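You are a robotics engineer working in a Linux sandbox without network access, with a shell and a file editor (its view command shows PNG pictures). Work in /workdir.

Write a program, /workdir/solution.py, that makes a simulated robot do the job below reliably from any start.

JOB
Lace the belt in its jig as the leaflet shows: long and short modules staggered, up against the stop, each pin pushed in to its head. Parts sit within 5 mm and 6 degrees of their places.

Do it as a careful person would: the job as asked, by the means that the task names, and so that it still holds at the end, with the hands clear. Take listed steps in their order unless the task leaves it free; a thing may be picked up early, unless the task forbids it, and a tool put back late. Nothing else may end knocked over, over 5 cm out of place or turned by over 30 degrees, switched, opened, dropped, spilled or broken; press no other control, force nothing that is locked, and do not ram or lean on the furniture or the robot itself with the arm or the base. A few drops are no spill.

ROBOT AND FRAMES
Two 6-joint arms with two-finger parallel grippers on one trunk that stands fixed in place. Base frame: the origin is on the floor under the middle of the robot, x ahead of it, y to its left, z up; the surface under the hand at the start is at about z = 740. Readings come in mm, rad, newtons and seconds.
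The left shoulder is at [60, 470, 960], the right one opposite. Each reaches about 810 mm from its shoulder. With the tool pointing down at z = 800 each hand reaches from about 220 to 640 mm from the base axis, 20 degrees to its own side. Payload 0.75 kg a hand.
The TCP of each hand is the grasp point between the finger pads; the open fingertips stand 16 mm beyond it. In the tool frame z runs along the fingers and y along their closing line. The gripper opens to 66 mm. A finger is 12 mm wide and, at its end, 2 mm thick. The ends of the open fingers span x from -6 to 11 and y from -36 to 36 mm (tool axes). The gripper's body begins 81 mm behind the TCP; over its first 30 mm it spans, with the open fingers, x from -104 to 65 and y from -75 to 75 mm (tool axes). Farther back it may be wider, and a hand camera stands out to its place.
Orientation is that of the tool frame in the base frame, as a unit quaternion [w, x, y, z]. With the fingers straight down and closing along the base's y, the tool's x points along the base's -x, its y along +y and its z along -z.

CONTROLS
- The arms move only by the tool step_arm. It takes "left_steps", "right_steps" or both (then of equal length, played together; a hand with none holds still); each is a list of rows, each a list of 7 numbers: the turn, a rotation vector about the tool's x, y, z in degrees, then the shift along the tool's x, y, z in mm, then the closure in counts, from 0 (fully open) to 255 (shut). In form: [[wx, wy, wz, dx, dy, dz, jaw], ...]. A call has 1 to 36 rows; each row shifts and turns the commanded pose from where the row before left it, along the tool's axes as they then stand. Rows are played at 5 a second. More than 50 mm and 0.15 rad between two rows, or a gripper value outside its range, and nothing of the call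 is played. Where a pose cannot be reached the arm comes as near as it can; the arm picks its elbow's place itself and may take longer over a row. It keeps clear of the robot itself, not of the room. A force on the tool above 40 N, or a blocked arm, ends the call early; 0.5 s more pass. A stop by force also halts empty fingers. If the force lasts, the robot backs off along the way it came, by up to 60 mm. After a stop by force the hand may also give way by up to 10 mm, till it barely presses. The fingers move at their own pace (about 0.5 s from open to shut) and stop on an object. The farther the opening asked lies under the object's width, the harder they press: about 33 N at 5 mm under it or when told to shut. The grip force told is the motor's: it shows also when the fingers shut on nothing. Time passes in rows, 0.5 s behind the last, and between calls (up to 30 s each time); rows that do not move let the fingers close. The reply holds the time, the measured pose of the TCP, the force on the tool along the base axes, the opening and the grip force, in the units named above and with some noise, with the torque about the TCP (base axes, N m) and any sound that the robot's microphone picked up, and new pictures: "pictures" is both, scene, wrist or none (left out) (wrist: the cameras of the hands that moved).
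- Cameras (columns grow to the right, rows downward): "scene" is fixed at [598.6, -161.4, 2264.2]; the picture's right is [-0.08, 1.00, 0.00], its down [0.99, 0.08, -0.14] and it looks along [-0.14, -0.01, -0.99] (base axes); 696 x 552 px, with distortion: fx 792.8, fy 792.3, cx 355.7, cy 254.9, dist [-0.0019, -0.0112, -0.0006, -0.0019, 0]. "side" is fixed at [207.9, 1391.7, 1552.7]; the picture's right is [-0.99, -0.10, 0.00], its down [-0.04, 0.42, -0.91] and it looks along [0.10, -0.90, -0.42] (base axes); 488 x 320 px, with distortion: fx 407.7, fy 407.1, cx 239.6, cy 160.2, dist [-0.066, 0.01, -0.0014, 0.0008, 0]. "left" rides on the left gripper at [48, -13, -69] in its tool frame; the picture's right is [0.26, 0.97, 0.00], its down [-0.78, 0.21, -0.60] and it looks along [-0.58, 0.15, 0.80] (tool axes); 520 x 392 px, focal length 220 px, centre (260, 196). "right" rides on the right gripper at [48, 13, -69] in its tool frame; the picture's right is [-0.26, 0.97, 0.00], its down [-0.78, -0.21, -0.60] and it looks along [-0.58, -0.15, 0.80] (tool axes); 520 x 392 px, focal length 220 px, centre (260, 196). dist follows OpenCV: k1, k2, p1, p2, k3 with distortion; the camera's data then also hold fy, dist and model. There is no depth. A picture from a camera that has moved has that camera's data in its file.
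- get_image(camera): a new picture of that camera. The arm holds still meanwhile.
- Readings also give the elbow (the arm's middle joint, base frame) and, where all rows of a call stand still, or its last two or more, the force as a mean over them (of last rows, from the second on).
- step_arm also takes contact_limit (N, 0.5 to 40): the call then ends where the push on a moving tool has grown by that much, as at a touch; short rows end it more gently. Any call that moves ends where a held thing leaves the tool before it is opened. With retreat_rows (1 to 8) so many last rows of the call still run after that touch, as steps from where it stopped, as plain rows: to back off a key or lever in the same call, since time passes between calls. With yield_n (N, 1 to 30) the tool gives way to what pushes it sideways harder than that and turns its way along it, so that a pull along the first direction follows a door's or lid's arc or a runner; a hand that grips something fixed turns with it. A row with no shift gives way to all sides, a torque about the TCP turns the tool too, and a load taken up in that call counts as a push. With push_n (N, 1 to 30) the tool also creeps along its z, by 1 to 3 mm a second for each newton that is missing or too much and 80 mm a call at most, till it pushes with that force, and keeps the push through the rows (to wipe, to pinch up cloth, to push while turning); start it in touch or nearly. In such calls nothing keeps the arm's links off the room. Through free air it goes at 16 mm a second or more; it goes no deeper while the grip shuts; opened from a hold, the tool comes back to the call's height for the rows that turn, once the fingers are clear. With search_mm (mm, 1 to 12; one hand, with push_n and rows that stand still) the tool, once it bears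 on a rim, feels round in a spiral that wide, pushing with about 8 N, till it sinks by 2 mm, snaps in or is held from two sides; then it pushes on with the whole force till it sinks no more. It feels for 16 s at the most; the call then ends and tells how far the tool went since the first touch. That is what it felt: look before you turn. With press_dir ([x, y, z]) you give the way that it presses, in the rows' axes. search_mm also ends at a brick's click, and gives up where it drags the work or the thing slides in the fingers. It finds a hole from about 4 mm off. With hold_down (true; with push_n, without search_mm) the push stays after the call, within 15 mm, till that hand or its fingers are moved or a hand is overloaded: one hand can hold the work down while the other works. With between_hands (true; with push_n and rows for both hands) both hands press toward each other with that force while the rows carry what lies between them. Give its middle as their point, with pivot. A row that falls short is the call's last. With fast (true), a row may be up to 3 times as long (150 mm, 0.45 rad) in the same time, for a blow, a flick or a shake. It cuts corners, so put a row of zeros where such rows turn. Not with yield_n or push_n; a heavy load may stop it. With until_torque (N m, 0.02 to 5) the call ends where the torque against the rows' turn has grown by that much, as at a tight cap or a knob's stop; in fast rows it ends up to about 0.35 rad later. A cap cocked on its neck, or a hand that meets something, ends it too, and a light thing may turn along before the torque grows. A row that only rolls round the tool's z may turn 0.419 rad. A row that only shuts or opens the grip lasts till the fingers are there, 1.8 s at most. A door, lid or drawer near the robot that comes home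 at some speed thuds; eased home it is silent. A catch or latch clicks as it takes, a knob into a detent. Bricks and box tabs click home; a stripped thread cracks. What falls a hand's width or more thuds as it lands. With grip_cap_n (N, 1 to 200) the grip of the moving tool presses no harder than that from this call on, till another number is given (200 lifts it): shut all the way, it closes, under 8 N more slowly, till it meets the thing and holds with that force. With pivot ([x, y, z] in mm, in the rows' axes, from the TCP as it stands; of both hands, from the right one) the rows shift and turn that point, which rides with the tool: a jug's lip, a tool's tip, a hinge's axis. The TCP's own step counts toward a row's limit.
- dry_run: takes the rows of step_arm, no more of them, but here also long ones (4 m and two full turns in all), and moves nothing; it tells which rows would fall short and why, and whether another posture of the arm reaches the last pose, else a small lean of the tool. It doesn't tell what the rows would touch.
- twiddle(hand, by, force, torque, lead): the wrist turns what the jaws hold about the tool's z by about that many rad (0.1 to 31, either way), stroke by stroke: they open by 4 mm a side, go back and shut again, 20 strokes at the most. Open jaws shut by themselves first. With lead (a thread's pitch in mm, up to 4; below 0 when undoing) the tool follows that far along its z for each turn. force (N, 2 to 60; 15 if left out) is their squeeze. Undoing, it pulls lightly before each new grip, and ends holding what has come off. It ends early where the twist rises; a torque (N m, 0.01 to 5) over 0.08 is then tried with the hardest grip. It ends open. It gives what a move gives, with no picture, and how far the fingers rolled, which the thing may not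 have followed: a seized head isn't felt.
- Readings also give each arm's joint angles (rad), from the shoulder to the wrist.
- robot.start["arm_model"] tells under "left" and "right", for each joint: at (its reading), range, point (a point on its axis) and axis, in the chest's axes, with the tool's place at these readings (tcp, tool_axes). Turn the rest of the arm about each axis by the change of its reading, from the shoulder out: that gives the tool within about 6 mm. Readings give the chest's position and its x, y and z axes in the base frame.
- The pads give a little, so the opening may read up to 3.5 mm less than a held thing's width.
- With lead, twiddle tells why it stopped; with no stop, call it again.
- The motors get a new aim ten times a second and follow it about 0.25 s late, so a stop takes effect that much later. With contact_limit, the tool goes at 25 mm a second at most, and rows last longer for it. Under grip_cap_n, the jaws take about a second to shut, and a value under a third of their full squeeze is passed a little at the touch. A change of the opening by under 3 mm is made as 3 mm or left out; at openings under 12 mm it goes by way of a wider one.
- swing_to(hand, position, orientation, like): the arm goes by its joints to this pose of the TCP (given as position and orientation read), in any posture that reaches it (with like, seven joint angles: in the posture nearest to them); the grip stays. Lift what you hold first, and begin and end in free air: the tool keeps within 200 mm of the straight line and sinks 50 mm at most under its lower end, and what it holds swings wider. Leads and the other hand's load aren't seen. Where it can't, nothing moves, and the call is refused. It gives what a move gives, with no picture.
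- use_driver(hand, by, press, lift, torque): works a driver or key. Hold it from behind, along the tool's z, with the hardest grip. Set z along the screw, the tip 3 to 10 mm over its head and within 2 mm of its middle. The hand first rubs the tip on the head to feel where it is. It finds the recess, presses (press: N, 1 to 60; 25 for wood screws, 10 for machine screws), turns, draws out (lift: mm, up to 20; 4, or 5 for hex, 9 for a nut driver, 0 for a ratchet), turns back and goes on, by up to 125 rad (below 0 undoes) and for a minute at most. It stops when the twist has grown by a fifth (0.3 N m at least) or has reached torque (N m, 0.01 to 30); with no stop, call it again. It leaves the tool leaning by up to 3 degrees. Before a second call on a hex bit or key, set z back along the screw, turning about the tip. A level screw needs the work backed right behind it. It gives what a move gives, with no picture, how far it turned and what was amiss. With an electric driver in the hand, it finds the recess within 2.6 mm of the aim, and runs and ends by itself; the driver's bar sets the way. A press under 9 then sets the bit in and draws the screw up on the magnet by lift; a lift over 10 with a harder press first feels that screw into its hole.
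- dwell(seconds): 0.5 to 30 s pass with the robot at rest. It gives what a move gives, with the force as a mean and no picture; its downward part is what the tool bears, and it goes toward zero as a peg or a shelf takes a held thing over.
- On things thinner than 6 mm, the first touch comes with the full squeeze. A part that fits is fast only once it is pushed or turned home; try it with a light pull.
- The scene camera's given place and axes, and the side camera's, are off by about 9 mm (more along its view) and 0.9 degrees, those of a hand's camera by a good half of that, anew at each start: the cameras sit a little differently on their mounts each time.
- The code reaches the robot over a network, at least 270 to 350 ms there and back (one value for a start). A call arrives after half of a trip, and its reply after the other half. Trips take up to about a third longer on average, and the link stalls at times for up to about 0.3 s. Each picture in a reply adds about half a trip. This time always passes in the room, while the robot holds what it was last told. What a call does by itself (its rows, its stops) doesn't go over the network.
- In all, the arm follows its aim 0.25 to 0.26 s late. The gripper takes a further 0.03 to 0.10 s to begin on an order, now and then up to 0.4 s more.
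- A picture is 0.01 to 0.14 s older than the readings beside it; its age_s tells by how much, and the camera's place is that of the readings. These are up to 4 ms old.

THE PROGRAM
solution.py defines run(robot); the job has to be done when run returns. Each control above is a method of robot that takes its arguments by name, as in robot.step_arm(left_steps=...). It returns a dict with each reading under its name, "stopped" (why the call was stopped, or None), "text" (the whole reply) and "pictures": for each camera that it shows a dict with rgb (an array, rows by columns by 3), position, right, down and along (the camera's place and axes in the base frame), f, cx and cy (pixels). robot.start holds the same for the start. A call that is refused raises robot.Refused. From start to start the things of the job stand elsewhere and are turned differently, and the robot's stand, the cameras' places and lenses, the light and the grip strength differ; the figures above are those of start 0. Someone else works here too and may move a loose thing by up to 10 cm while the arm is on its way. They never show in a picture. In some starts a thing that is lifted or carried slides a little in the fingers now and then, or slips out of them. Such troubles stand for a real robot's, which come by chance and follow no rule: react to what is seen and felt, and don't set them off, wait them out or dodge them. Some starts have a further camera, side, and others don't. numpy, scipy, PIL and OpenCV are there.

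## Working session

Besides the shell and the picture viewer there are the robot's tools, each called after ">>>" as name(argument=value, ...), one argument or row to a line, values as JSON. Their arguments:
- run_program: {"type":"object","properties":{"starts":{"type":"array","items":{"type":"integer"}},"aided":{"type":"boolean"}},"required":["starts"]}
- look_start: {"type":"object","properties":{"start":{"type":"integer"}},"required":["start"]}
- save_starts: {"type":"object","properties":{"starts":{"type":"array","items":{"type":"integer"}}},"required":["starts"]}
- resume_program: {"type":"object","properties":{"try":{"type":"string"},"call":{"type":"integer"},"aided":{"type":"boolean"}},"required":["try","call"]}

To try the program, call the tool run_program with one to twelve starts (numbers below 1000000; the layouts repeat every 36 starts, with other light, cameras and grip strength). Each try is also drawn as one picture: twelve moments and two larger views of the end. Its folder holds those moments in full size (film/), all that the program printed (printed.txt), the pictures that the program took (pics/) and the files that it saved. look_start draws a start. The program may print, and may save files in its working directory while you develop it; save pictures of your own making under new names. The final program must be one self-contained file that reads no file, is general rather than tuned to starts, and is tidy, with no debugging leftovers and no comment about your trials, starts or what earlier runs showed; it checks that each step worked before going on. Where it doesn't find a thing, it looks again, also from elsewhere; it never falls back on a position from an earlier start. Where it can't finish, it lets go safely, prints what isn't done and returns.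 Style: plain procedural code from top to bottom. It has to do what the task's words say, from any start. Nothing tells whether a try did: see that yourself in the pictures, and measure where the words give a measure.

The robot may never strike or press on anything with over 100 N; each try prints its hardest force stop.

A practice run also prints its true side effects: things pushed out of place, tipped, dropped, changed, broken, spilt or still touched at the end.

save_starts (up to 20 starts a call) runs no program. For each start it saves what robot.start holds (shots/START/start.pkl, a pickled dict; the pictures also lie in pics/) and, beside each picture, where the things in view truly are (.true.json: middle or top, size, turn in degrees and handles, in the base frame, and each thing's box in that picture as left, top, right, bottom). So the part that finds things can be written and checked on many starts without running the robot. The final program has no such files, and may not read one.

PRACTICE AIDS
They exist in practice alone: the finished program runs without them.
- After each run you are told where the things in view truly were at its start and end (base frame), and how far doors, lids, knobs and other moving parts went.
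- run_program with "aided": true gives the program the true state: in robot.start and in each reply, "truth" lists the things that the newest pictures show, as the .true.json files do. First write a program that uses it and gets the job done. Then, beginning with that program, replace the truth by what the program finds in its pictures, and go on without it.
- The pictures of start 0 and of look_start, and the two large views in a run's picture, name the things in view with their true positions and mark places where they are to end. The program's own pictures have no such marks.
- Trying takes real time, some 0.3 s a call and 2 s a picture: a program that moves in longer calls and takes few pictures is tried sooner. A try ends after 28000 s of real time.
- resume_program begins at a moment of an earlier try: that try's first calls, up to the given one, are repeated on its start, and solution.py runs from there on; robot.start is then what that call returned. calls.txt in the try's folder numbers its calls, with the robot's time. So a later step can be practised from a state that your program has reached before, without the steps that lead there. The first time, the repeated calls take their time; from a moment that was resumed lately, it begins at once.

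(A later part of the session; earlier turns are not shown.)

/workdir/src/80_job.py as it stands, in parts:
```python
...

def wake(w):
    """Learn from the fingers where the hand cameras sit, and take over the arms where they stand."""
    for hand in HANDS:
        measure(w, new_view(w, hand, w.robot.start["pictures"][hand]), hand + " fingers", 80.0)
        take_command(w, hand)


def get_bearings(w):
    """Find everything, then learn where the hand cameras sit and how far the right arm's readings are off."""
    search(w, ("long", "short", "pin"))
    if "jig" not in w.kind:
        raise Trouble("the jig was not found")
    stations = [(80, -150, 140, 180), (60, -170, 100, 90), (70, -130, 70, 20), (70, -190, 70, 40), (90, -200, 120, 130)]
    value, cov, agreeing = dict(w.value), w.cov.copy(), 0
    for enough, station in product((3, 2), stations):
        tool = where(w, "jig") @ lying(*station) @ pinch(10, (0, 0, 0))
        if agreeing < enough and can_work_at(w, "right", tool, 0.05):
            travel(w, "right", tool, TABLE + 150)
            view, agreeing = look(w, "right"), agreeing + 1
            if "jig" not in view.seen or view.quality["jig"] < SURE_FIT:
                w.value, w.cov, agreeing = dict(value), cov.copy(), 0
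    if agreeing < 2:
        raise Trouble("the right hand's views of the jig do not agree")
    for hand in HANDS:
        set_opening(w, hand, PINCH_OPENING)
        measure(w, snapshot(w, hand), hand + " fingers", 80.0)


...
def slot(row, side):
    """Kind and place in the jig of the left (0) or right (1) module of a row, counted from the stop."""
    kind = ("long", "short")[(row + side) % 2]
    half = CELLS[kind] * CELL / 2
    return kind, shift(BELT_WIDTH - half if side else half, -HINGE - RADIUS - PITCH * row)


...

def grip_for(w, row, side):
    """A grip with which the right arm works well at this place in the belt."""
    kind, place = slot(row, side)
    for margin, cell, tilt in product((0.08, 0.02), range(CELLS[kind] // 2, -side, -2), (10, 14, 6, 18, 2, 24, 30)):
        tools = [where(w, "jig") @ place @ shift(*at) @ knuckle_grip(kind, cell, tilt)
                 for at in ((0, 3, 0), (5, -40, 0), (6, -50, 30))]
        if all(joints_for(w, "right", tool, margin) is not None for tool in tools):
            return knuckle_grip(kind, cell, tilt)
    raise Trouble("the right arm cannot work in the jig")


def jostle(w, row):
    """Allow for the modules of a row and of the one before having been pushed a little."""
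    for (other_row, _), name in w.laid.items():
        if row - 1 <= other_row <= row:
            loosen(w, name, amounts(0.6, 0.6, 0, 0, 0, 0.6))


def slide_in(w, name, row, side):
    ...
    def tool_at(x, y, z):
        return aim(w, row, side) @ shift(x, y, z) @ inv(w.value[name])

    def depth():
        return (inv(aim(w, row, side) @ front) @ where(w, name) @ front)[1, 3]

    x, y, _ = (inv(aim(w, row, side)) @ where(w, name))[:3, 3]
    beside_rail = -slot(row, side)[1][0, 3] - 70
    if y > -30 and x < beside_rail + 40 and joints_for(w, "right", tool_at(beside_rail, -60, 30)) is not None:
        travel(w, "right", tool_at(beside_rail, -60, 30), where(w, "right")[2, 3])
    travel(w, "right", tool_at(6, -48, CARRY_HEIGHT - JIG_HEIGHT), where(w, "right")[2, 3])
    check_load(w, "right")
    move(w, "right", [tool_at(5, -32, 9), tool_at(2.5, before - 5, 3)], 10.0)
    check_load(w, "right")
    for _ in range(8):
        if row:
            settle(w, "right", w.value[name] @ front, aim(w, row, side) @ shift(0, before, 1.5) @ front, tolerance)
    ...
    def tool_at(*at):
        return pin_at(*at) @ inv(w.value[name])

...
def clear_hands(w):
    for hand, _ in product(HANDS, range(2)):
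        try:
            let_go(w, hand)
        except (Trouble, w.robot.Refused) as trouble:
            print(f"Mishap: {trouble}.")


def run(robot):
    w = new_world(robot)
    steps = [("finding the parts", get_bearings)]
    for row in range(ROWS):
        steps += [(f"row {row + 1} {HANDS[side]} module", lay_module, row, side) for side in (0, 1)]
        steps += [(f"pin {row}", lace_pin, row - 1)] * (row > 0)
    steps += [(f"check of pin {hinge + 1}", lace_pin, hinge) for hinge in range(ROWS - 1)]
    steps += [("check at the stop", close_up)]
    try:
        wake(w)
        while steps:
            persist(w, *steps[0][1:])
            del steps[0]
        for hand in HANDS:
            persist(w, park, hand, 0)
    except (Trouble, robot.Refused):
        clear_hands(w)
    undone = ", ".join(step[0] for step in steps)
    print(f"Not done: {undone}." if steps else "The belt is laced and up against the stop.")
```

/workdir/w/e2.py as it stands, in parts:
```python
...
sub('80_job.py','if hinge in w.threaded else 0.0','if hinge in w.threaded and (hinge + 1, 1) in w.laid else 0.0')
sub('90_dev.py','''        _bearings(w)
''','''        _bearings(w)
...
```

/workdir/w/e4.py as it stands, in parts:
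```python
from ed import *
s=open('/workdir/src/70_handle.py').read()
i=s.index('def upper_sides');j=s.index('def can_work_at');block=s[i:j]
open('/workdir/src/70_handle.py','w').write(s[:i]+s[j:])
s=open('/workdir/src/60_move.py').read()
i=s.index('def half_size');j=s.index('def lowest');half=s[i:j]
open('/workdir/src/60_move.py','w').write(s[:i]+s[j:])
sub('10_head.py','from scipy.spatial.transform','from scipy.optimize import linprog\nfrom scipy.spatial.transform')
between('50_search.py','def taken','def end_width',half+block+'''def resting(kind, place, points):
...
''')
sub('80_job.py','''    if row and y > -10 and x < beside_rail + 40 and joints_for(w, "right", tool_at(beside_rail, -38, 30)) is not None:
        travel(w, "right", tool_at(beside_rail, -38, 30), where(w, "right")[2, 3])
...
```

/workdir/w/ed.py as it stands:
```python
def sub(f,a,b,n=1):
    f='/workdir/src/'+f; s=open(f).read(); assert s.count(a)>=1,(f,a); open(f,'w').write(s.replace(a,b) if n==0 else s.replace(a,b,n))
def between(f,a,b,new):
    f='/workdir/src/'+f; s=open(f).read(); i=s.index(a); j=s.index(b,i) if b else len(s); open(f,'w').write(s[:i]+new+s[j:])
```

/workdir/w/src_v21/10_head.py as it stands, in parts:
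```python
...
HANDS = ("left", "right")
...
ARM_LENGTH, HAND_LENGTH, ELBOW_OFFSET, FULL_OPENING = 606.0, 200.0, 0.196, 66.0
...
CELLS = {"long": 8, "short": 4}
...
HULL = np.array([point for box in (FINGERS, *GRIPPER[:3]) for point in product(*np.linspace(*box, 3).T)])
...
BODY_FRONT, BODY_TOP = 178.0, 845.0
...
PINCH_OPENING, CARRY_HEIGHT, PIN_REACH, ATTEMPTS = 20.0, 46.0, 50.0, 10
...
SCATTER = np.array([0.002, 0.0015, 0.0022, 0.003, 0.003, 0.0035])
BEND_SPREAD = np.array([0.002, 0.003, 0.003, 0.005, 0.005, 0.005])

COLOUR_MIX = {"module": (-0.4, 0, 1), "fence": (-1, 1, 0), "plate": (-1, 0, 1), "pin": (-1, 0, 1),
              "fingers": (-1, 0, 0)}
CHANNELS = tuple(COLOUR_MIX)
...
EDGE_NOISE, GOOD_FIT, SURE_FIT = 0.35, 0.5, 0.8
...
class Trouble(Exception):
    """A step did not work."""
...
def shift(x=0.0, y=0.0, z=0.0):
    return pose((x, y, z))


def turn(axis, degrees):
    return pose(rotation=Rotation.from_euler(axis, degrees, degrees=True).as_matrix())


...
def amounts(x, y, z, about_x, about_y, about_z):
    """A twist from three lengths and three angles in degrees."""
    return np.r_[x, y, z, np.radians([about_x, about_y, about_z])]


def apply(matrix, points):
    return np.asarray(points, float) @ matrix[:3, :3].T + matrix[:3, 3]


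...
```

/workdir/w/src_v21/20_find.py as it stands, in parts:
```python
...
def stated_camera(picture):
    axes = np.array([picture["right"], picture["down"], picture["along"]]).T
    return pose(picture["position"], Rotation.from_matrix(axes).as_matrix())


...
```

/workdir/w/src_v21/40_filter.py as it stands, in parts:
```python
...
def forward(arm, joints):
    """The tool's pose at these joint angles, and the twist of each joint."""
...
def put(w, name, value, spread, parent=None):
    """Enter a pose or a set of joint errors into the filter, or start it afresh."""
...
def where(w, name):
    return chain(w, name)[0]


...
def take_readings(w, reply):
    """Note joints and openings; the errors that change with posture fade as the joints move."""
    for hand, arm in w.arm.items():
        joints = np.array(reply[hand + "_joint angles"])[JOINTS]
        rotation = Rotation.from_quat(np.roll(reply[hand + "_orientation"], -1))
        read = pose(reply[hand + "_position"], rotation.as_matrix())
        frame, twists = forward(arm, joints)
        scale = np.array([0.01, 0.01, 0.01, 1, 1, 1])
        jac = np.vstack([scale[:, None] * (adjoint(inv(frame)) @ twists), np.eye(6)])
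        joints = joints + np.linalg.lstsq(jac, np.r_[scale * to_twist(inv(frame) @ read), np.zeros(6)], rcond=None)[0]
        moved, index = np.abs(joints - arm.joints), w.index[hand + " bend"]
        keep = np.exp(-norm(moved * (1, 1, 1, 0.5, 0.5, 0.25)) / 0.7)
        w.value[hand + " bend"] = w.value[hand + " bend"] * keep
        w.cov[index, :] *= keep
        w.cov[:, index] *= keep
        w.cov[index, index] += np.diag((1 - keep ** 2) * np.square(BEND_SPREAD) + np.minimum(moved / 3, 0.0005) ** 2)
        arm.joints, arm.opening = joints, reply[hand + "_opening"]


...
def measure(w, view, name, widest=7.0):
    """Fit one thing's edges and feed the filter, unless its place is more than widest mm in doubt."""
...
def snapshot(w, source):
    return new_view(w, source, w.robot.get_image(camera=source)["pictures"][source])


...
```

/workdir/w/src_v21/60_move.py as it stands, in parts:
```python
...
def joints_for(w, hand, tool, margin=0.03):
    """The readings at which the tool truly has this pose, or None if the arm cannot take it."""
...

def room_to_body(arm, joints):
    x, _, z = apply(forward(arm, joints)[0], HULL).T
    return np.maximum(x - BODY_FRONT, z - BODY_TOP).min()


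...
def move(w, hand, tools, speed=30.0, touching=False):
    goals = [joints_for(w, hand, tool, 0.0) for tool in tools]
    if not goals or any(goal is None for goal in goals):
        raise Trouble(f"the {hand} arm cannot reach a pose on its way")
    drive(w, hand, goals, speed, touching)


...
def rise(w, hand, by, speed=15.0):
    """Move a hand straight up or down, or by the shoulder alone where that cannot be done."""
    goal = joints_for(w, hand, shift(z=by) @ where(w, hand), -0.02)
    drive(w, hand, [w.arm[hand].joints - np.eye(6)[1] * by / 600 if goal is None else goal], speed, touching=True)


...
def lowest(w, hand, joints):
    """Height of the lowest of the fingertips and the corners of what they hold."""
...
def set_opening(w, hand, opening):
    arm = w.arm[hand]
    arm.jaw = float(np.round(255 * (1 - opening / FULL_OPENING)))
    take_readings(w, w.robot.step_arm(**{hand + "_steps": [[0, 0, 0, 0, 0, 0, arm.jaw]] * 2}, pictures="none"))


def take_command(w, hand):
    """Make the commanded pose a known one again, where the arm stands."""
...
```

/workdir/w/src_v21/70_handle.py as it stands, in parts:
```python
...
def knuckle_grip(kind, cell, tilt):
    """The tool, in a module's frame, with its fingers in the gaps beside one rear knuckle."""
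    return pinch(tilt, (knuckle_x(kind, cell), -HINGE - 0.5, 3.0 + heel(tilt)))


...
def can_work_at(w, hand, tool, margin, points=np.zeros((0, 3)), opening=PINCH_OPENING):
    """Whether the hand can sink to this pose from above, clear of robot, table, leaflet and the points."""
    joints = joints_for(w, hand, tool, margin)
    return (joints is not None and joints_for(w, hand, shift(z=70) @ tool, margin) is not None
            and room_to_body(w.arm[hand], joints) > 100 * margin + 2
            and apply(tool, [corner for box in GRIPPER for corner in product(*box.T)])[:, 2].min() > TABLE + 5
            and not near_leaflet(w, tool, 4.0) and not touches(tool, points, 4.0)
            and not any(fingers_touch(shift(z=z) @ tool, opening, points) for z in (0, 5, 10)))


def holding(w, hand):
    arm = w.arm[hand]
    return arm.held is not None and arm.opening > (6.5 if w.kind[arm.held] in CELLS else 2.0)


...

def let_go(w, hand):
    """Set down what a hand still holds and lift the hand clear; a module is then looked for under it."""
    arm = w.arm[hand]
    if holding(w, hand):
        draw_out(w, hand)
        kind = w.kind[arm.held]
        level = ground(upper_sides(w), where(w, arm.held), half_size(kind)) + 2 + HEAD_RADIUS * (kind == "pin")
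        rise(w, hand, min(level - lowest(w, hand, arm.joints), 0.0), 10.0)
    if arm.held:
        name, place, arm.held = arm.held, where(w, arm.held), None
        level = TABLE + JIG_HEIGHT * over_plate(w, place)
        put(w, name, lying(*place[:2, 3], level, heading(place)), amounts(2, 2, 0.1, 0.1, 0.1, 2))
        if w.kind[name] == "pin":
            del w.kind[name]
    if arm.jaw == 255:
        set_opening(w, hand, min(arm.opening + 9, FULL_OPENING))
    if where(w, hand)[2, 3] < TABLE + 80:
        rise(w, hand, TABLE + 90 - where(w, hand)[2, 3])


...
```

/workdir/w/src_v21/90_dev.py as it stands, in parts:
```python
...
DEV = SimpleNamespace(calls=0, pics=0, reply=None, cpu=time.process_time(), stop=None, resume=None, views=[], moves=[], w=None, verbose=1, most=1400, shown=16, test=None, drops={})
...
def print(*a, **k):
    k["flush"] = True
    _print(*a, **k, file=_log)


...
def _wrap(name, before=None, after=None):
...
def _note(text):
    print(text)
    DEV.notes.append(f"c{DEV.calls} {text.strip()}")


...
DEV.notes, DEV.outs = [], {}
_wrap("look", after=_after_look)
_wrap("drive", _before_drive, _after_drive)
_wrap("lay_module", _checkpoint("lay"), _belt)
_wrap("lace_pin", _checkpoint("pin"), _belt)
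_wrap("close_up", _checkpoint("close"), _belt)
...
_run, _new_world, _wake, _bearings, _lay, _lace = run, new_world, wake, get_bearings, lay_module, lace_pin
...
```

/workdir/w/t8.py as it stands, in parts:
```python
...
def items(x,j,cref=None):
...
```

```bash
cd /workdir/w && cat ed.py && cat > e1.py <<'E'
from ed import *
sub('10_head.py','"fingers": (-1, 0, 0)}','"fingers": (-1, 0, 0.5)}')
between('80_job.py','def wake(w):','def get_bearings(w):','''def find_fingers(w, hand):
    """Learn from its own fingers where a hand camera sits; the fit that holds best at three openings counts."""
    arm, name, views, outcomes = w.arm[hand], hand + " fingers", [], []
    for opening in (FULL_OPENING, 2 * PINCH_OPENING, PINCH_OPENING):
        set_opening(w, hand, opening)
        views.append((snapshot(w, hand), arm.opening))
    put(w, hand + " camera", arm.mount, MOUNT_SPREAD, hand)
    value, cov = w.value, w.cov
    for first in (1, 2, 0):
        w.value, w.cov, total = dict(value), cov.copy(), 0.0
        for view, arm.opening in views[first:] + views[:first]:
            total += measure(w, view, name, 80.0) and view.quality[name]
        outcomes.append((total / len(views), w.value, w.cov))
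    quality, w.value, w.cov = max(outcomes, key=lambda outcome: outcome[0])
    return quality


def wake(w, hand):
    """Take over an arm where it stands and get to know its camera, turning the hand where the view is poor."""
    take_command(w, hand)
    start = where(w, hand)
    for degrees in (0, 35, -35, 70):
        if degrees:
            move(w, hand, [start @ turn("z", degrees)])
        if find_fingers(w, hand) >= SURE_FIT:
            break


''')
sub('80_job.py','''    """Find everything, then learn where the hand cameras sit and how far the right arm's readings are off."""''','''    """Find everything, then learn how far the right arm's readings are off."""''')
sub('80_job.py','''    for hand in HANDS:
        set_opening(w, hand, PINCH_OPENING)
        measure(w, snapshot(w, hand), hand + " fingers", 80.0)
''','')
sub('80_job.py','''    steps = [("finding the parts", get_bearings)]
''','''    steps = [(f"setting up the {hand} arm", wake, hand) for hand in HANDS] + [("finding the parts", get_bearings)]
''')
sub('80_job.py','''        wake(w)
        while steps''','''        while steps''')
sub('40_filter.py','''    for hand in HANDS:
        mount = inv(where(w, hand)) @ stated_camera(start["pictures"][hand])
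        put(w, hand + " camera", mount, amounts(4, 4, 5, 0.6, 0.6, 0.6), hand)
''','''    for hand, arm in w.arm.items():
        arm.mount = inv(where(w, hand)) @ stated_camera(start["pictures"][hand])
        put(w, hand + " camera", arm.mount, MOUNT_SPREAD, hand)
''')
sub('10_head.py','''BEND_SPREAD = np.array([0.002, 0.003, 0.003, 0.005, 0.005, 0.005])
''','''BEND_SPREAD = np.array([0.002, 0.003, 0.003, 0.005, 0.005, 0.005])
# How far a hand camera may sit from its stated place (mm and rad).
MOUNT_SPREAD = np.array([4.5, 4.5, 5.5, 0.0105, 0.0105, 0.0105])
''')
sub('90_dev.py','''def wake(w):
    if not DEV.resume:
        _wake(w)
''','''def wake(w, hand):
    if not DEV.resume:
        _wake(w, hand)
''')
sub('90_dev.py','''_wrap("look", after=_after_look)
''','''_wrap("look", after=_after_look)
_wrap("find_fingers", after=lambda r, w, h: _note(f"fingers {h[0]} {r:.2f} {(w.value[h + ' camera'] - w.arm[h].mount)[:3, 3]}"))
_wrap("measure", after=lambda r, w, v, n, *a: "fingers" in n and print(f"   {n} {w.arm[n.split()[0]].opening} {r} {v.quality.get(n, 0):.2f} {(w.value[v.camera] - w.arm[n.split()[0]].mount)[:3, 3]}"))
''')
# grip_for and letting go
between('80_job.py','def grip_for(w, row, side):','def jostle(','''def grip_for(w, row, side):
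    """A grip with which the right arm works well at this place in the belt."""
    kind, place = slot(row, side)
    for margin, cell, tilt in product((0.08, 0.02), range(CELLS[kind] // 2, -side, -2), (10, 14, 6, 18, 2, 24, 30, -3)):
        tools = [where(w, "jig") @ place @ shift(*at) @ knuckle_grip(kind, cell, tilt)
                 for at in ((0, 3, 0), (2, -24, 0), (5, -40, 6), (6, -50, 28))]
        if all(within_reach(w, "right", tool, margin) for tool in tools):
            return knuckle_grip(kind, cell, tilt)
    raise Trouble("the right arm cannot work in the jig")


''')
sub('60_move.py','''def room_to_body(arm, joints):
    x, _, z = apply(forward(arm, joints)[0], HULL).T
    return np.maximum(x - BODY_FRONT, z - BODY_TOP).min()
''','''def within_reach(w, hand, tool, margin):
    """Whether the arm can take this pose with some room to its joints' limits and to the robot's body."""
    joints = joints_for(w, hand, tool, margin)
    if joints is None:
        return False
    x, _, z = apply(forward(w.arm[hand], joints)[0], HULL).T
    return np.maximum(x - BODY_FRONT, z - BODY_TOP).min() > 100 * margin + 2
''')
sub('70_handle.py','''    joints = joints_for(w, hand, tool, margin)
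    return (joints is not None and joints_for(w, hand, shift(z=70) @ tool, margin) is not None
            and room_to_body(w.arm[hand], joints) > 100 * margin + 2
''','''    return (within_reach(w, hand, tool, margin) and within_reach(w, hand, shift(z=70) @ tool, margin)
''')
sub('80_job.py','''joints_for(w, "right", tool_at(beside_rail, -60, 30)) is not None:''','''within_reach(w, "right", tool_at(beside_rail, -60, 30), 0.03):''')
sub('70_handle.py','''def let_go(w, hand):
    """Set down what a hand still holds and lift the hand clear; a module is then looked for under it."""
    arm = w.arm[hand]
    if holding(w, hand):''','''def set_down(w, hand):
    """Lower what a hand still holds onto whatever lies under it."""
    arm = w.arm[hand]
    if holding(w, hand):''')
sub('70_handle.py','''        rise(w, hand, min(level - lowest(w, hand, arm.joints), 0.0), 10.0)
    if arm.held:''','''        rise(w, hand, min(level - lowest(w, hand, arm.joints), 0.0), 10.0)


def let_go(w, hand):
    """Open a hand and lift it clear; a module that it held is then looked for under it."""
    arm = w.arm[hand]
    if arm.held:''')
sub('80_job.py','''    for hand, _ in product(HANDS, range(2)):
        try:
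            let_go(w, hand)
''','''    for hand, step in product(HANDS, (set_down, let_go)):
        try:
            step(w, hand)
''')
E
python e1.py && cd .. && grep -n "room_to_body" src/*.py; cat > w/extra3.py <<'E'
DEV.shown=6
def get_bearings(w):
    raise Halt
E
./build.sh "$(cat w/extra3.py)"
```

```text
def sub(f,a,b,n=1):
    f='/workdir/src/'+f; s=open(f).read(); assert s.count(a)>=1,(f,a); open(f,'w').write(s.replace(a,b) if n==0 else s.replace(a,b,n))
def between(f,a,b,new):
    f='/workdir/src/'+f; s=open(f).read(); i=s.index(a); j=s.index(b,i) if b else len(s); open(f,'w').write(s[:i]+new+s[j:])
1987 solution.py
```

>>> run_program(
  starts=[5,55,217,9,33,26,35,2,16,101,28,30],
  aided=true,
)

```text
start 5: the program ran to its end; ended at 14 s after 14 calls; force stops 0; side effects: none; picture: runs/044_start5/film.png
truly, at the start (base frame, mm): long belt module middle [267.0, 155.0, 747.0], turned 75.0 degrees; short belt module middle [272.0, 48.0, 747.0], turned -79.0 degrees; long belt module middle [286.0, -38.0, 747.0], turned -9.0 degrees; short belt module middle [335.0, 276.0, 747.0], turned -108.0 degrees; hinge pin middle [365.0, -465.0, 759.0], turned -112.0 degrees; long belt module middle [364.0, 100.0, 747.0], turned -113.0 degrees; short belt module middle [406.0, -8.0, 747.0], turned -18.0 degrees; hinge pin middle [400.0, -479.0, 759.0], turned -112.0 degrees; long belt module middle [462.0, 209.0, 747.0], turned -84.0 degrees; short belt module middle [592.0, 42.0, 747.0], turned -90.0 degrees; hinge pin middle [435.0, -493.0, 759.0], turned -112.0 degrees; long belt module middle [484.0, 16.0, 747.0], turned 97.0 degrees; short belt module middle [543.0, 146.0, 747.0], turned 84.0 degrees; hinge pin middle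 [471.0, -507.0, 759.0], turned -112.0 degrees; belt leaflet middle [678.0, -273.0, 873.0], turned -94.0 degrees
truly, at the end (base frame, mm): long belt module middle [267.0, 155.0, 747.0], turned 75.0 degrees; short belt module middle [272.0, 48.0, 747.0], turned -79.0 degrees; long belt module middle [286.0, -38.0, 747.0], turned -9.0 degrees; short belt module middle [335.0, 276.0, 747.0], turned -108.0 degrees; hinge pin middle [365.0, -465.0, 759.0], turned -112.0 degrees; long belt module middle [364.0, 100.0, 747.0], turned -113.0 degrees; short belt module middle [406.0, -8.0, 747.0], turned -18.0 degrees; hinge pin middle [400.0, -479.0, 759.0], turned -112.0 degrees; long belt module middle [462.0, 209.0, 747.0], turned -84.0 degrees; short belt module middle [592.0, 42.0, 747.0], turned -90.0 degrees; hinge pin middle [435.0, -493.0, 759.0], turned -112.0 degrees; long belt module middle [484.0, 16.0, 747.0], turned 97.0 degrees; short belt module middle [543.0, 146.0, 747.0], turned 84.0 degrees; hinge pin middle [471.0, -507.0, 759.0], turned -112.0 degrees; belt leaflet middle [678.0, -273.0, 873.0], turned -94.0 degrees
NOTES
  c7 fingers l 0.98 [-11.9   9.8   1.5]
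  c14 fingers r 0.87 [ 4.1 -1.1 -5.4]
  2
OUTS {}
END calls 14 pics 0 real 21s cpu 1s laid 0 laced 0 zero [ 0.  0.  0.  0.  0.  0.] [ 0.  0.  0.  0.  0.  0.]

start 55: the program ran to its end; ended at 14 s after 14 calls; force stops 0; side effects: none; picture: runs/044_start55/film.png
truly, at the start (base frame, mm): long belt module middle [279.0, 216.0, 747.0], turned -104.0 degrees; short belt module middle [241.0, 94.0, 747.0], turned -86.0 degrees; long belt module middle [249.0, -11.0, 747.0], turned -96.0 degrees; short belt module middle [362.0, 228.0, 747.0], turned -93.0 degrees; hinge pin middle [369.0, -532.0, 759.0], turned -123.0 degrees; long belt module middle [370.0, 122.0, 747.0], turned 95.0 degrees; short belt module middle [413.0, -21.0, 747.0], turned -78.0 degrees; hinge pin middle [401.0, -552.0, 759.0], turned -123.0 degrees; long belt module middle [464.0, 194.0, 747.0], turned -116.0 degrees; short belt module middle [666.0, 129.0, 747.0], turned -59.0 degrees; hinge pin middle [433.0, -573.0, 759.0], turned -123.0 degrees; long belt module middle [512.0, 5.0, 747.0], turned -94.0 degrees; short belt module middle [605.0, 47.0, 747.0], turned 107.0 degrees; hinge pin middle [465.0, -594.0, 759.0], turned -123.0 degrees
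truly, at the end (base frame, mm): long belt module middle [279.0, 216.0, 747.0], turned -104.0 degrees; short belt module middle [241.0, 94.0, 747.0], turned -86.0 degrees; long belt module middle [249.0, -11.0, 747.0], turned -96.0 degrees; short belt module middle [362.0, 228.0, 747.0], turned -93.0 degrees; hinge pin middle [369.0, -532.0, 759.0], turned -123.0 degrees; long belt module middle [370.0, 122.0, 747.0], turned 95.0 degrees; short belt module middle [413.0, -21.0, 747.0], turned -78.0 degrees; hinge pin middle [401.0, -552.0, 759.0], turned -123.0 degrees; long belt module middle [464.0, 194.0, 747.0], turned -116.0 degrees; short belt module middle [666.0, 129.0, 747.0], turned -59.0 degrees; hinge pin middle [433.0, -573.0, 759.0], turned -123.0 degrees; long belt module middle [512.0, 5.0, 747.0], turned -94.0 degrees; short belt module middle [605.0, 47.0, 747.0], turned 107.0 degrees; hinge pin middle [465.0, -594.0, 759.0], turned -123.0 degrees
NOTES
  c7 fingers l 0.96 [-1.   0.7  3.4]
  c14 fingers r 0.92 [-6.5  1.8  0.8]
  2
OUTS {}
END calls 14 pics 0 real 11s cpu 1s laid 0 laced 0 zero [ 0.  0.  0.  0.  0.  0.] [ 0.  0.  0.  0.  0.  0.]

start 217: the program ran to its end; ended at 13 s after 14 calls; force stops 0; side effects: none; picture: runs/044_start217/film.png
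truly, at the start (base frame, mm): long belt module middle [270.0, 239.0, 747.0], turned -94.0 degrees; short belt module middle [303.0, 122.0, 747.0], turned -103.0 degrees; long belt module middle [269.0, 6.0, 747.0], turned -93.0 degrees; short belt module middle [394.0, 299.0, 747.0], turned 70.0 degrees; hinge pin middle [289.0, -504.0, 759.0], turned -58.0 degrees; long belt module middle [379.0, 111.0, 747.0], turned 89.0 degrees; short belt module middle [365.0, -31.0, 747.0], turned 33.0 degrees; hinge pin middle [321.0, -484.0, 759.0], turned -58.0 degrees; long belt module middle [509.0, 320.0, 747.0], turned -69.0 degrees; short belt module middle [451.0, 155.0, 747.0], turned -83.0 degrees; hinge pin middle [353.0, -464.0, 759.0], turned -58.0 degrees; long belt module middle [476.0, 10.0, 747.0], turned -77.0 degrees; short belt module middle [624.0, 132.0, 747.0], turned 98.0 degrees; hinge pin middle [386.0, -443.0, 759.0], turned -58.0 degrees
truly, at the end (base frame, mm): long belt module middle [270.0, 239.0, 747.0], turned -94.0 degrees; short belt module middle [303.0, 122.0, 747.0], turned -103.0 degrees; long belt module middle [269.0, 6.0, 747.0], turned -93.0 degrees; short belt module middle [394.0, 299.0, 747.0], turned 70.0 degrees; hinge pin middle [289.0, -504.0, 759.0], turned -58.0 degrees; long belt module middle [379.0, 111.0, 747.0], turned 89.0 degrees; short belt module middle [365.0, -31.0, 747.0], turned 33.0 degrees; hinge pin middle [321.0, -484.0, 759.0], turned -58.0 degrees; long belt module middle [509.0, 320.0, 747.0], turned -69.0 degrees; short belt module middle [451.0, 155.0, 747.0], turned -83.0 degrees; hinge pin middle [353.0, -464.0, 759.0], turned -58.0 degrees; long belt module middle [476.0, 10.0, 747.0],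 turned -77.0 degrees; short belt module middle [624.0, 132.0, 747.0], turned 98.0 degrees; hinge pin middle [386.0, -443.0, 759.0], turned -58.0 degrees
NOTES
  c7 fingers l 0.96 [-6.5  2.6  1.9]
  c14 fingers r 0.87 [-5.1 -0.6  2.6]
  2
OUTS {}
END calls 14 pics 0 real 19s cpu 1s laid 0 laced 0 zero [ 0.  0.  0.  0.  0.  0.] [ 0.  0.  0.  0.  0.  0.]

start 9: the program ran to its end; ended at 14 s after 14 calls; force stops 0; side effects: none; picture: runs/044_start9/film.png
truly, at the start (base frame, mm): long belt module middle [312.0, 248.0, 747.0], turned -92.0 degrees; short belt module middle [257.0, 147.0, 747.0], turned -175.0 degrees; long belt module middle [265.0, 8.0, 747.0], turned -114.0 degrees; short belt module middle [326.0, 368.0, 747.0], turned 120.0 degrees; hinge pin middle [469.0, -497.0, 759.0], turned -127.0 degrees; long belt module middle [384.0, 119.0, 747.0], turned -102.0 degrees; short belt module middle [392.0, -17.0, 747.0], turned -79.0 degrees; hinge pin middle [499.0, -520.0, 759.0], turned -127.0 degrees; long belt module middle [469.0, 211.0, 747.0], turned 86.0 degrees; short belt module middle [550.0, 81.0, 747.0], turned -90.0 degrees; hinge pin middle [530.0, -543.0, 759.0], turned -127.0 degrees; long belt module middle [502.0, -7.0, 747.0], turned -18.0 degrees; short belt module middle [641.0, 168.0, 747.0], turned -2.0 degrees; hinge pin middle [560.0, -565.0, 759.0], turned -127.0 degrees; pin rest middle [516.0, -528.0, 750.0], turned -127.0 degrees; roll middle [340.0, -980.0, 750.0], turned -40.0 degrees
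truly, at the end (base frame, mm): long belt module middle [312.0, 248.0, 747.0], turned -92.0 degrees; short belt module middle [257.0, 147.0, 747.0], turned -175.0 degrees; long belt module middle [265.0, 8.0, 747.0], turned -114.0 degrees; short belt module middle [326.0, 368.0, 747.0], turned 120.0 degrees; hinge pin middle [469.0, -497.0, 759.0], turned -127.0 degrees; long belt module middle [384.0, 119.0, 747.0], turned -102.0 degrees; short belt module middle [392.0, -17.0, 747.0], turned -79.0 degrees; hinge pin middle [499.0, -520.0, 759.0], turned -127.0 degrees; long belt module middle [469.0, 211.0, 747.0], turned 86.0 degrees; short belt module middle [550.0, 81.0, 747.0], turned -90.0 degrees; hinge pin middle [530.0, -543.0, 759.0], turned -127.0 degrees; long belt module middle [502.0, -7.0, 747.0], turned -18.0 degrees; short belt module middle [641.0, 168.0, 747.0], turned -2.0 degrees; hinge pin middle [560.0, -565.0, 759.0], turned -127.0 degrees; pin rest middle [516.0, -528.0, 750.0], turned -127.0 degrees; roll middle [340.0, -980.0, 750.0], turned -40.0 degrees
NOTES
  c7 fingers l 0.97 [ 1.2  0.5 -6.6]
  c14 fingers r 0.89 [-1.6  3.8  0.2]
  2
OUTS {}
END calls 14 pics 0 real 11s cpu 1s laid 0 laced 0 zero [ 0.  0.  0.  0.  0.  0.] [ 0.  0.  0.  0.  0.  0.]

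start 33: the program ran to its end; ended at 13 s after 14 calls; force stops 0; side effects: none; picture: runs/044_start33/film.png
truly, at the start (base frame, mm): long belt module middle [300.0, 332.0, 747.0], turned 124.0 degrees; short belt module middle [347.0, 234.0, 747.0], turned 91.0 degrees; long belt module middle [255.0, 42.0, 747.0], turned -80.0 degrees; short belt module middle [437.0, 293.0, 747.0], turned 105.0 degrees; hinge pin middle [418.0, -596.0, 759.0], turned -52.0 degrees; long belt module middle [377.0, 133.0, 747.0], turned -72.0 degrees; short belt module middle [334.0, 3.0, 747.0], turned -92.0 degrees; hinge pin middle [448.0, -573.0, 759.0], turned -52.0 degrees; long belt module middle [543.0, 218.0, 747.0], turned 94.0 degrees; short belt module middle [515.0, 108.0, 747.0], turned -69.0 degrees; hinge pin middle [479.0, -550.0, 759.0], turned -52.0 degrees; long belt module middle [505.0, 16.0, 747.0], turned 173.0 degrees; short belt module middle [647.0, 89.0, 747.0], turned -57.0 degrees; hinge pin middle [509.0, -526.0, 759.0], turned -52.0 degrees; pin rest middle [461.0, -559.0, 750.0], turned -52.0 degrees; roll middle [340.0, -980.0, 750.0], turned -40.0 degrees
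truly, at the end (base frame, mm): long belt module middle [300.0, 332.0, 747.0], turned 124.0 degrees; short belt module middle [347.0, 234.0, 747.0], turned 91.0 degrees; long belt module middle [255.0, 42.0, 747.0], turned -80.0 degrees; short belt module middle [437.0, 293.0, 747.0], turned 105.0 degrees; hinge pin middle [418.0, -596.0, 759.0], turned -52.0 degrees; long belt module middle [377.0, 133.0, 747.0], turned -72.0 degrees; short belt module middle [334.0, 3.0, 747.0], turned -92.0 degrees; hinge pin middle [448.0, -573.0, 759.0], turned -52.0 degrees; long belt module middle [543.0, 218.0, 747.0], turned 94.0 degrees; short belt module middle [515.0, 108.0, 747.0], turned -69.0 degrees; hinge pin middle [479.0, -550.0, 759.0], turned -52.0 degrees; long belt module middle [505.0, 16.0, 747.0], turned 173.0 degrees; short belt module middle [647.0, 89.0, 747.0], turned -57.0 degrees; hinge pin middle [509.0, -526.0, 759.0], turned -52.0 degrees; pin rest middle [461.0, -559.0, 750.0], turned -52.0 degrees; roll middle [340.0, -980.0, 750.0], turned -40.0 degrees
NOTES
  c7 fingers l 0.99 [ 0.2  3.2  1.5]
  c14 fingers r 0.86 [-2.1  1.4  4.3]
  2
OUTS {}
END calls 14 pics 0 real 18s cpu 1s laid 0 laced 0 zero [ 0.  0.  0.  0.  0.  0.] [ 0.  0.  0.  0.  0.  0.]

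start 26: the program ran to its end; ended at 15 s after 14 calls; force stops 0; side effects: none; picture: runs/044_start26/film.png
truly, at the start (base frame, mm): long belt module middle [249.0, 138.0, 747.0], turned -83.0 degrees; short belt module middle [278.0, 19.0, 747.0], turned -101.0 degrees; long belt module middle [281.0, -92.0, 747.0], turned -104.0 degrees; short belt module middle [334.0, 186.0, 747.0], turned -111.0 degrees; hinge pin middle [409.0, -662.0, 759.0], turned -70.0 degrees; long belt module middle [364.0, 28.0, 747.0], turned -88.0 degrees; short belt module middle [418.0, -108.0, 747.0], turned -98.0 degrees; hinge pin middle [445.0, -650.0, 759.0], turned -70.0 degrees; long belt module middle [498.0, 136.0, 747.0], turned -167.0 degrees; short belt module middle [482.0, -5.0, 747.0], turned 122.0 degrees; hinge pin middle [480.0, -637.0, 759.0], turned -70.0 degrees; long belt module middle [571.0, -116.0, 747.0], turned 2.0 degrees; short belt module middle [573.0, 0.0, 747.0], turned -84.0 degrees; hinge pin middle [516.0, -624.0, 759.0], turned -70.0 degrees
truly, at the end (base frame, mm): long belt module middle [249.0, 138.0, 747.0], turned -83.0 degrees; short belt module middle [278.0, 19.0, 747.0], turned -101.0 degrees; long belt module middle [281.0, -92.0, 747.0], turned -104.0 degrees; short belt module middle [334.0, 186.0, 747.0], turned -111.0 degrees; hinge pin middle [409.0, -662.0, 759.0], turned -70.0 degrees; long belt module middle [364.0, 28.0, 747.0], turned -88.0 degrees; short belt module middle [418.0, -108.0, 747.0], turned -98.0 degrees; hinge pin middle [445.0, -650.0, 759.0], turned -70.0 degrees; long belt module middle [498.0, 136.0, 747.0], turned -167.0 degrees; short belt module middle [482.0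, -5.0, 747.0], turned 122.0 degrees; hinge pin middle [480.0, -637.0, 759.0], turned -70.0 degrees; long belt module middle [571.0, -116.0, 747.0], turned 2.0 degrees; short belt module middle [573.0, 0.0, 747.0], turned -84.0 degrees; hinge pin middle [516.0, -624.0, 759.0], turned -70.0 degrees
NOTES
  c7 fingers l 0.94 [ 3.3 -4.8 -7.2]
  c14 fingers r 0.89 [ 3.2 -2.7 -6.7]
  2
OUTS {}
END calls 14 pics 0 real 15s cpu 1s laid 0 laced 0 zero [ 0.  0.  0.  0.  0.  0.] [ 0.  0.  0.  0.  0.  0.]

start 35: the program ran to its end; ended at 15 s after 14 calls; force stops 0; side effects: none; picture: runs/044_start35/film.png
truly, at the start (base frame, mm): long belt module middle [311.0, 88.0, 747.0], turned 131.0 degrees; short belt module middle [271.0, -35.0, 747.0], turned -95.0 degrees; long belt module middle [268.0, -145.0, 747.0], turned -83.0 degrees; short belt module middle [448.0, 187.0, 747.0], turned -4.0 degrees; hinge pin middle [304.0, -589.0, 759.0], turned -111.0 degrees; long belt module middle [364.0, -42.0, 747.0], turned -93.0 degrees; short belt module middle [349.0, -164.0, 747.0], turned 115.0 degrees; hinge pin middle [339.0, -603.0, 759.0], turned -111.0 degrees; long belt module middle [560.0, 23.0, 747.0], turned -84.0 degrees; short belt module middle [469.0, 13.0, 747.0], turned -116.0 degrees; hinge pin middle [375.0, -617.0, 759.0], turned -111.0 degrees; long belt module middle [477.0, -148.0, 747.0], turned 89.0 degrees; short belt module middle [564.0, -138.0, 747.0], turned -96.0 degrees; hinge pin middle [410.0, -630.0, 759.0], turned -111.0 degrees
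truly, at the end (base frame, mm): long belt module middle [311.0, 88.0, 747.0], turned 131.0 degrees; short belt module middle [271.0, -35.0, 747.0], turned -95.0 degrees; long belt module middle [268.0, -145.0, 747.0], turned -83.0 degrees; short belt module middle [448.0, 187.0, 747.0], turned -4.0 degrees; hinge pin middle [304.0, -589.0, 759.0], turned -111.0 degrees; long belt module middle [364.0, -42.0, 747.0], turned -93.0 degrees; short belt module middle [349.0, -164.0, 747.0], turned 115.0 degrees; hinge pin middle [339.0, -603.0, 759.0], turned -111.0 degrees; long belt module middle [560.0, 23.0, 747.0], turned -84.0 degrees; short belt module middle [469.0, 13.0, 747.0], turned -116.0 degrees; hinge pin middle [375.0, -617.0, 759.0], turned -111.0 degrees; long belt module middle [477.0, -148.0, 747.0], turned 89.0 degrees; short belt module middle [564.0, -138.0, 747.0], turned -96.0 degrees; hinge pin middle [410.0, -630.0, 759.0], turned -111.0 degrees
NOTES
  c7 fingers l 0.96 [ 3.6 -1.4 -7.6]
  c14 fingers r 0.86 [-4.7 -1.   8.9]
  2
OUTS {}
END calls 14 pics 0 real 15s cpu 1s laid 0 laced 0 zero [ 0.  0.  0.  0.  0.  0.] [ 0.  0.  0.  0.  0.  0.]

start 2: the program ran to its end; ended at 13 s after 14 calls; force stops 0; side effects: none; picture: runs/044_start2/film.png
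truly, at the start (base frame, mm): long belt module middle [267.0, 236.0, 747.0], turned -80.0 degrees; short belt module middle [277.0, 133.0, 747.0], turned -85.0 degrees; long belt module middle [244.0, 11.0, 747.0], turned -93.0 degrees; short belt module middle [376.0, 274.0, 747.0], turned 104.0 degrees; hinge pin middle [335.0, -368.0, 759.0], turned -128.0 degrees; long belt module middle [386.0, 82.0, 747.0], turned -86.0 degrees; short belt module middle [335.0, -41.0, 747.0], turned -44.0 degrees; hinge pin middle [365.0, -391.0, 759.0], turned -128.0 degrees; long belt module middle [573.0, 253.0, 747.0], turned 114.0 degrees; short belt module middle [460.0, 23.0, 747.0], turned -97.0 degrees; hinge pin middle [395.0, -415.0, 759.0], turned -128.0 degrees; long belt module middle [547.0, -1.0, 747.0], turned -107.0 degrees; short belt module middle [634.0, 132.0, 747.0], turned -88.0 degrees; hinge pin middle [425.0, -439.0, 759.0], turned -128.0 degrees
truly, at the end (base frame, mm): long belt module middle [267.0, 236.0, 747.0], turned -80.0 degrees; short belt module middle [277.0, 133.0, 747.0], turned -85.0 degrees; long belt module middle [244.0, 11.0, 747.0], turned -93.0 degrees; short belt module middle [376.0, 274.0, 747.0], turned 104.0 degrees; hinge pin middle [335.0, -368.0, 759.0], turned -128.0 degrees; long belt module middle [386.0, 82.0, 747.0], turned -86.0 degrees; short belt module middle [335.0, -41.0, 747.0], turned -44.0 degrees; hinge pin middle [365.0, -391.0, 759.0], turned -128.0 degrees; long belt module middle [573.0, 253.0, 747.0], turned 114.0 degrees; short belt module middle [460.0, 23.0, 747.0], turned -97.0 degrees; hinge pin middle [395.0, -415.0, 759.0], turned -128.0 degrees; long belt module middle [547.0, -1.0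, 747.0], turned -107.0 degrees; short belt module middle [634.0, 132.0, 747.0], turned -88.0 degrees; hinge pin middle [425.0, -439.0, 759.0], turned -128.0 degrees
NOTES
  c7 fingers l 0.99 [-2.   7.2  2.2]
  c14 fingers r 0.93 [-4.1  4.6 -1.9]
  2
OUTS {}
END calls 14 pics 0 real 19s cpu 1s laid 0 laced 0 zero [ 0.  0.  0.  0.  0.  0.] [ 0.  0.  0.  0.  0.  0.]

start 16: the program ran to its end; ended at 14 s after 14 calls; force stops 0; side effects: none; picture: runs/044_start16/film.png
truly, at the start (base frame, mm): long belt module middle [280.0, 147.0, 747.0], turned -92.0 degrees; short belt module middle [265.0, 30.0, 747.0], turned -81.0 degrees; long belt module middle [261.0, -78.0, 747.0], turned -87.0 degrees; short belt module middle [358.0, 140.0, 747.0], turned -100.0 degrees; hinge pin middle [412.0, -630.0, 759.0], turned -103.0 degrees; long belt module middle [371.0, 33.0, 747.0], turned -100.0 degrees; short belt module middle [373.0, -123.0, 747.0], turned 150.0 degrees; hinge pin middle [449.0, -638.0, 759.0], turned -103.0 degrees; long belt module middle [478.0, 155.0, 747.0], turned 1.0 degrees; short belt module middle [498.0, 54.0, 747.0], turned -64.0 degrees; hinge pin middle [486.0, -647.0, 759.0], turned -103.0 degrees; long belt module middle [480.0, -96.0, 747.0], turned 101.0 degrees; short belt module middle [621.0, 69.0, 747.0], turned 27.0 degrees; hinge pin middle [523.0, -656.0, 759.0], turned -103.0 degrees
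truly, at the end (base frame, mm): long belt module middle [280.0, 147.0, 747.0], turned -92.0 degrees; short belt module middle [265.0, 30.0, 747.0], turned -81.0 degrees; long belt module middle [261.0, -78.0, 747.0], turned -87.0 degrees; short belt module middle [358.0, 140.0, 747.0], turned -100.0 degrees; hinge pin middle [412.0, -630.0, 759.0], turned -103.0 degrees; long belt module middle [371.0, 33.0, 747.0], turned -100.0 degrees; short belt module middle [373.0, -123.0, 747.0], turned 150.0 degrees; hinge pin middle [449.0, -638.0, 759.0], turned -103.0 degrees; long belt module middle [478.0, 155.0, 747.0], turned 1.0 degrees; short belt module middle [498.0, 54.0, 747.0], turned -64.0 degrees; hinge pin middle [486.0, -647.0, 759.0], turned -103.0 degrees; long belt module middle [480.0, -96.0, 747.0], turned 101.0 degrees; short belt module middle [621.0, 69.0, 747.0], turned 27.0 degrees; hinge pin middle [523.0, -656.0, 759.0], turned -103.0 degrees
NOTES
  c7 fingers l 0.97 [ 6.1  5.8 -0.3]
  c14 fingers r 0.86 [-4.3  0.6  7.8]
  2
OUTS {}
END calls 14 pics 0 real 14s cpu 1s laid 0 laced 0 zero [ 0.  0.  0.  0.  0.  0.] [ 0.  0.  0.  0.  0.  0.]

start 101: the program ran to its end; ended at 14 s after 14 calls; force stops 0; side effects: none; picture: runs/044_start101/film.png
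truly, at the start (base frame, mm): long belt module middle [270.0, 14.0, 747.0], turned -93.0 degrees; short belt module middle [282.0, -86.0, 747.0], turned -105.0 degrees; long belt module middle [289.0, -196.0, 747.0], turned -102.0 degrees; short belt module middle [372.0, 116.0, 747.0], turned 107.0 degrees; hinge pin middle [366.0, -717.0, 759.0], turned -68.0 degrees; long belt module middle [423.0, -105.0, 747.0], turned -93.0 degrees; short belt module middle [399.0, -212.0, 747.0], turned -70.0 degrees; hinge pin middle [401.0, -702.0, 759.0], turned -68.0 degrees; long belt module middle [525.0, 68.0, 747.0], turned 116.0 degrees; short belt module middle [507.0, -84.0, 747.0], turned -111.0 degrees; hinge pin middle [437.0, -688.0, 759.0], turned -68.0 degrees; long belt module middle [506.0, -227.0, 747.0], turned 13.0 degrees; short belt module middle [685.0, -157.0, 747.0], turned 34.0 degrees; hinge pin middle [472.0, -674.0, 759.0], turned -68.0 degrees
truly, at the end (base frame, mm): long belt module middle [270.0, 14.0, 747.0], turned -93.0 degrees; short belt module middle [282.0, -86.0, 747.0], turned -105.0 degrees; long belt module middle [289.0, -196.0, 747.0], turned -102.0 degrees; short belt module middle [372.0, 116.0, 747.0], turned 107.0 degrees; hinge pin middle [366.0, -717.0, 759.0], turned -68.0 degrees; long belt module middle [423.0, -105.0, 747.0], turned -93.0 degrees; short belt module middle [399.0, -212.0, 747.0], turned -70.0 degrees; hinge pin middle [401.0, -702.0, 759.0], turned -68.0 degrees; long belt module middle [525.0, 68.0, 747.0], turned 116.0 degrees; short belt module middle [507.0, -84.0, 747.0], turned -111.0 degrees; hinge pin middle [437.0, -688.0, 759.0], turned -68.0 degrees; long belt module middle [506.0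, -227.0, 747.0], turned 13.0 degrees; short belt module middle [685.0, -157.0, 747.0], turned 34.0 degrees; hinge pin middle [472.0, -674.0, 759.0], turned -68.0 degrees
NOTES
  c7 fingers l 0.96 [-3.1 -3.2 -1. ]
  c14 fingers r 0.93 [-4.5 -3.3  1.7]
  2
OUTS {}
END calls 14 pics 0 real 16s cpu 1s laid 0 laced 0 zero [ 0.  0.  0.  0.  0.  0.] [ 0.  0.  0.  0.  0.  0.]

start 28: the program ran to its end; ended at 14 s after 14 calls; force stops 0; side effects: none; picture: runs/044_start28/film.png
truly, at the start (base frame, mm): long belt module middle [279.0, 278.0, 747.0], turned 77.0 degrees; short belt module middle [290.0, 129.0, 747.0], turned -98.0 degrees; long belt module middle [261.0, 16.0, 747.0], turned -77.0 degrees; short belt module middle [385.0, 265.0, 747.0], turned -119.0 degrees; hinge pin middle [283.0, -409.0, 759.0], turned -114.0 degrees; long belt module middle [378.0, 111.0, 747.0], turned -67.0 degrees; short belt module middle [359.0, -13.0, 747.0], turned 6.0 degrees; hinge pin middle [318.0, -425.0, 759.0], turned -114.0 degrees; long belt module middle [609.0, 231.0, 747.0], turned -136.0 degrees; short belt module middle [478.0, 145.0, 747.0], turned -105.0 degrees; hinge pin middle [353.0, -440.0, 759.0], turned -114.0 degrees; long belt module middle [488.0, 5.0, 747.0], turned 56.0 degrees; short belt module middle [601.0, 112.0, 747.0], turned -78.0 degrees; hinge pin middle [388.0, -455.0, 759.0], turned -114.0 degrees; belt leaflet middle [691.0, -281.0, 873.0], turned -81.0 degrees; pin rest middle [336.0, -429.0, 750.0], turned -114.0 degrees
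truly, at the end (base frame, mm): long belt module middle [279.0, 278.0, 747.0], turned 77.0 degrees; short belt module middle [290.0, 129.0, 747.0], turned -98.0 degrees; long belt module middle [261.0, 16.0, 747.0], turned -77.0 degrees; short belt module middle [385.0, 265.0, 747.0], turned -119.0 degrees; hinge pin middle [283.0, -409.0, 759.0], turned -114.0 degrees; long belt module middle [378.0, 111.0, 747.0], turned -67.0 degrees; short belt module middle [359.0, -13.0, 747.0], turned 6.0 degrees; hinge pin middle [318.0, -425.0, 759.0], turned -114.0 degrees; long belt module middle [609.0, 231.0, 747.0], turned -136.0 degrees; short belt module middle [478.0, 145.0, 747.0], turned -105.0 degrees; hinge pin middle [353.0, -440.0, 759.0], turned -114.0 degrees; long belt module middle [488.0, 5.0, 747.0], turned 56.0 degrees; short belt module middle [601.0, 112.0, 747.0], turned -78.0 degrees; hinge pin middle [388.0, -455.0, 759.0], turned -114.0 degrees; belt leaflet middle [691.0, -281.0, 873.0], turned -81.0 degrees; pin rest middle [336.0, -429.0, 750.0], turned -114.0 degrees
NOTES
  c7 fingers l 0.96 [ 2.2  3.3 -3.3]
  c14 fingers r 0.93 [-3.1 -2.3  4.1]
  2
OUTS {}
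END calls 14 pics 0 real 12s cpu 1s laid 0 laced 0 zero [ 0.  0.  0.  0.  0.  0.] [ 0.  0.  0.  0.  0.  0.]

start 30: the program ran to its end; ended at 14 s after 14 calls; force stops 0; side effects: none; picture: runs/044_start30/film.png
truly, at the start (base frame, mm): long belt module middle [272.0, 11.0, 747.0], turned -94.0 degrees; short belt module middle [257.0, -95.0, 747.0], turned -85.0 degrees; long belt module middle [249.0, -192.0, 747.0], turned -81.0 degrees; short belt module middle [317.0, 130.0, 747.0], turned -71.0 degrees; hinge pin middle [271.0, -643.0, 759.0], turned -75.0 degrees; long belt module middle [376.0, -61.0, 747.0], turned 114.0 degrees; short belt module middle [356.0, -221.0, 747.0], turned -136.0 degrees; hinge pin middle [307.0, -633.0, 759.0], turned -75.0 degrees; long belt module middle [581.0, 78.0, 747.0], turned -98.0 degrees; short belt module middle [560.0, -163.0, 747.0], turned -96.0 degrees; hinge pin middle [344.0, -623.0, 759.0], turned -75.0 degrees; long belt module middle [468.0, -194.0, 747.0], turned -91.0 degrees; short belt module middle [502.0, -35.0, 747.0], turned 133.0 degrees; hinge pin middle [381.0, -613.0, 759.0], turned -75.0 degrees; belt leaflet middle [695.0, -438.0, 873.0], turned -102.0 degrees; pin rest middle [324.0, -625.0, 750.0], turned -75.0 degrees
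truly, at the end (base frame, mm): long belt module middle [272.0, 11.0, 747.0], turned -94.0 degrees; short belt module middle [257.0, -95.0, 747.0], turned -85.0 degrees; long belt module middle [249.0, -192.0, 747.0], turned -81.0 degrees; short belt module middle [317.0, 130.0, 747.0], turned -71.0 degrees; hinge pin middle [271.0, -643.0, 759.0], turned -75.0 degrees; long belt module middle [376.0, -61.0, 747.0], turned 114.0 degrees; short belt module middle [356.0, -221.0, 747.0], turned -136.0 degrees; hinge pin middle [307.0, -633.0, 759.0], turned -75.0 degrees; long belt module middle [581.0, 78.0, 747.0], turned -98.0 degrees; short belt module middle [560.0, -163.0, 747.0], turned -96.0 degrees; hinge pin middle [344.0, -623.0, 759.0], turned -75.0 degrees; long belt module middle [468.0, -194.0, 747.0], turned -91.0 degrees; short belt module middle [502.0, -35.0, 747.0], turned 133.0 degrees; hinge pin middle [381.0, -613.0, 759.0], turned -75.0 degrees; belt leaflet middle [695.0, -438.0, 873.0], turned -102.0 degrees; pin rest middle [324.0, -625.0, 750.0], turned -75.0 degrees
NOTES
  c7 fingers l 0.94 [ 3.9 -2.  -6.5]
  c14 fingers r 0.89 [-4.   0.5 -6.4]
  2
OUTS {}
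END calls 14 pics 0 real 12s cpu 1s laid 0 laced 0 zero [ 0.  0.  0.  0.  0.  0.] [ 0.  0.  0.  0.  0.  0.]
```

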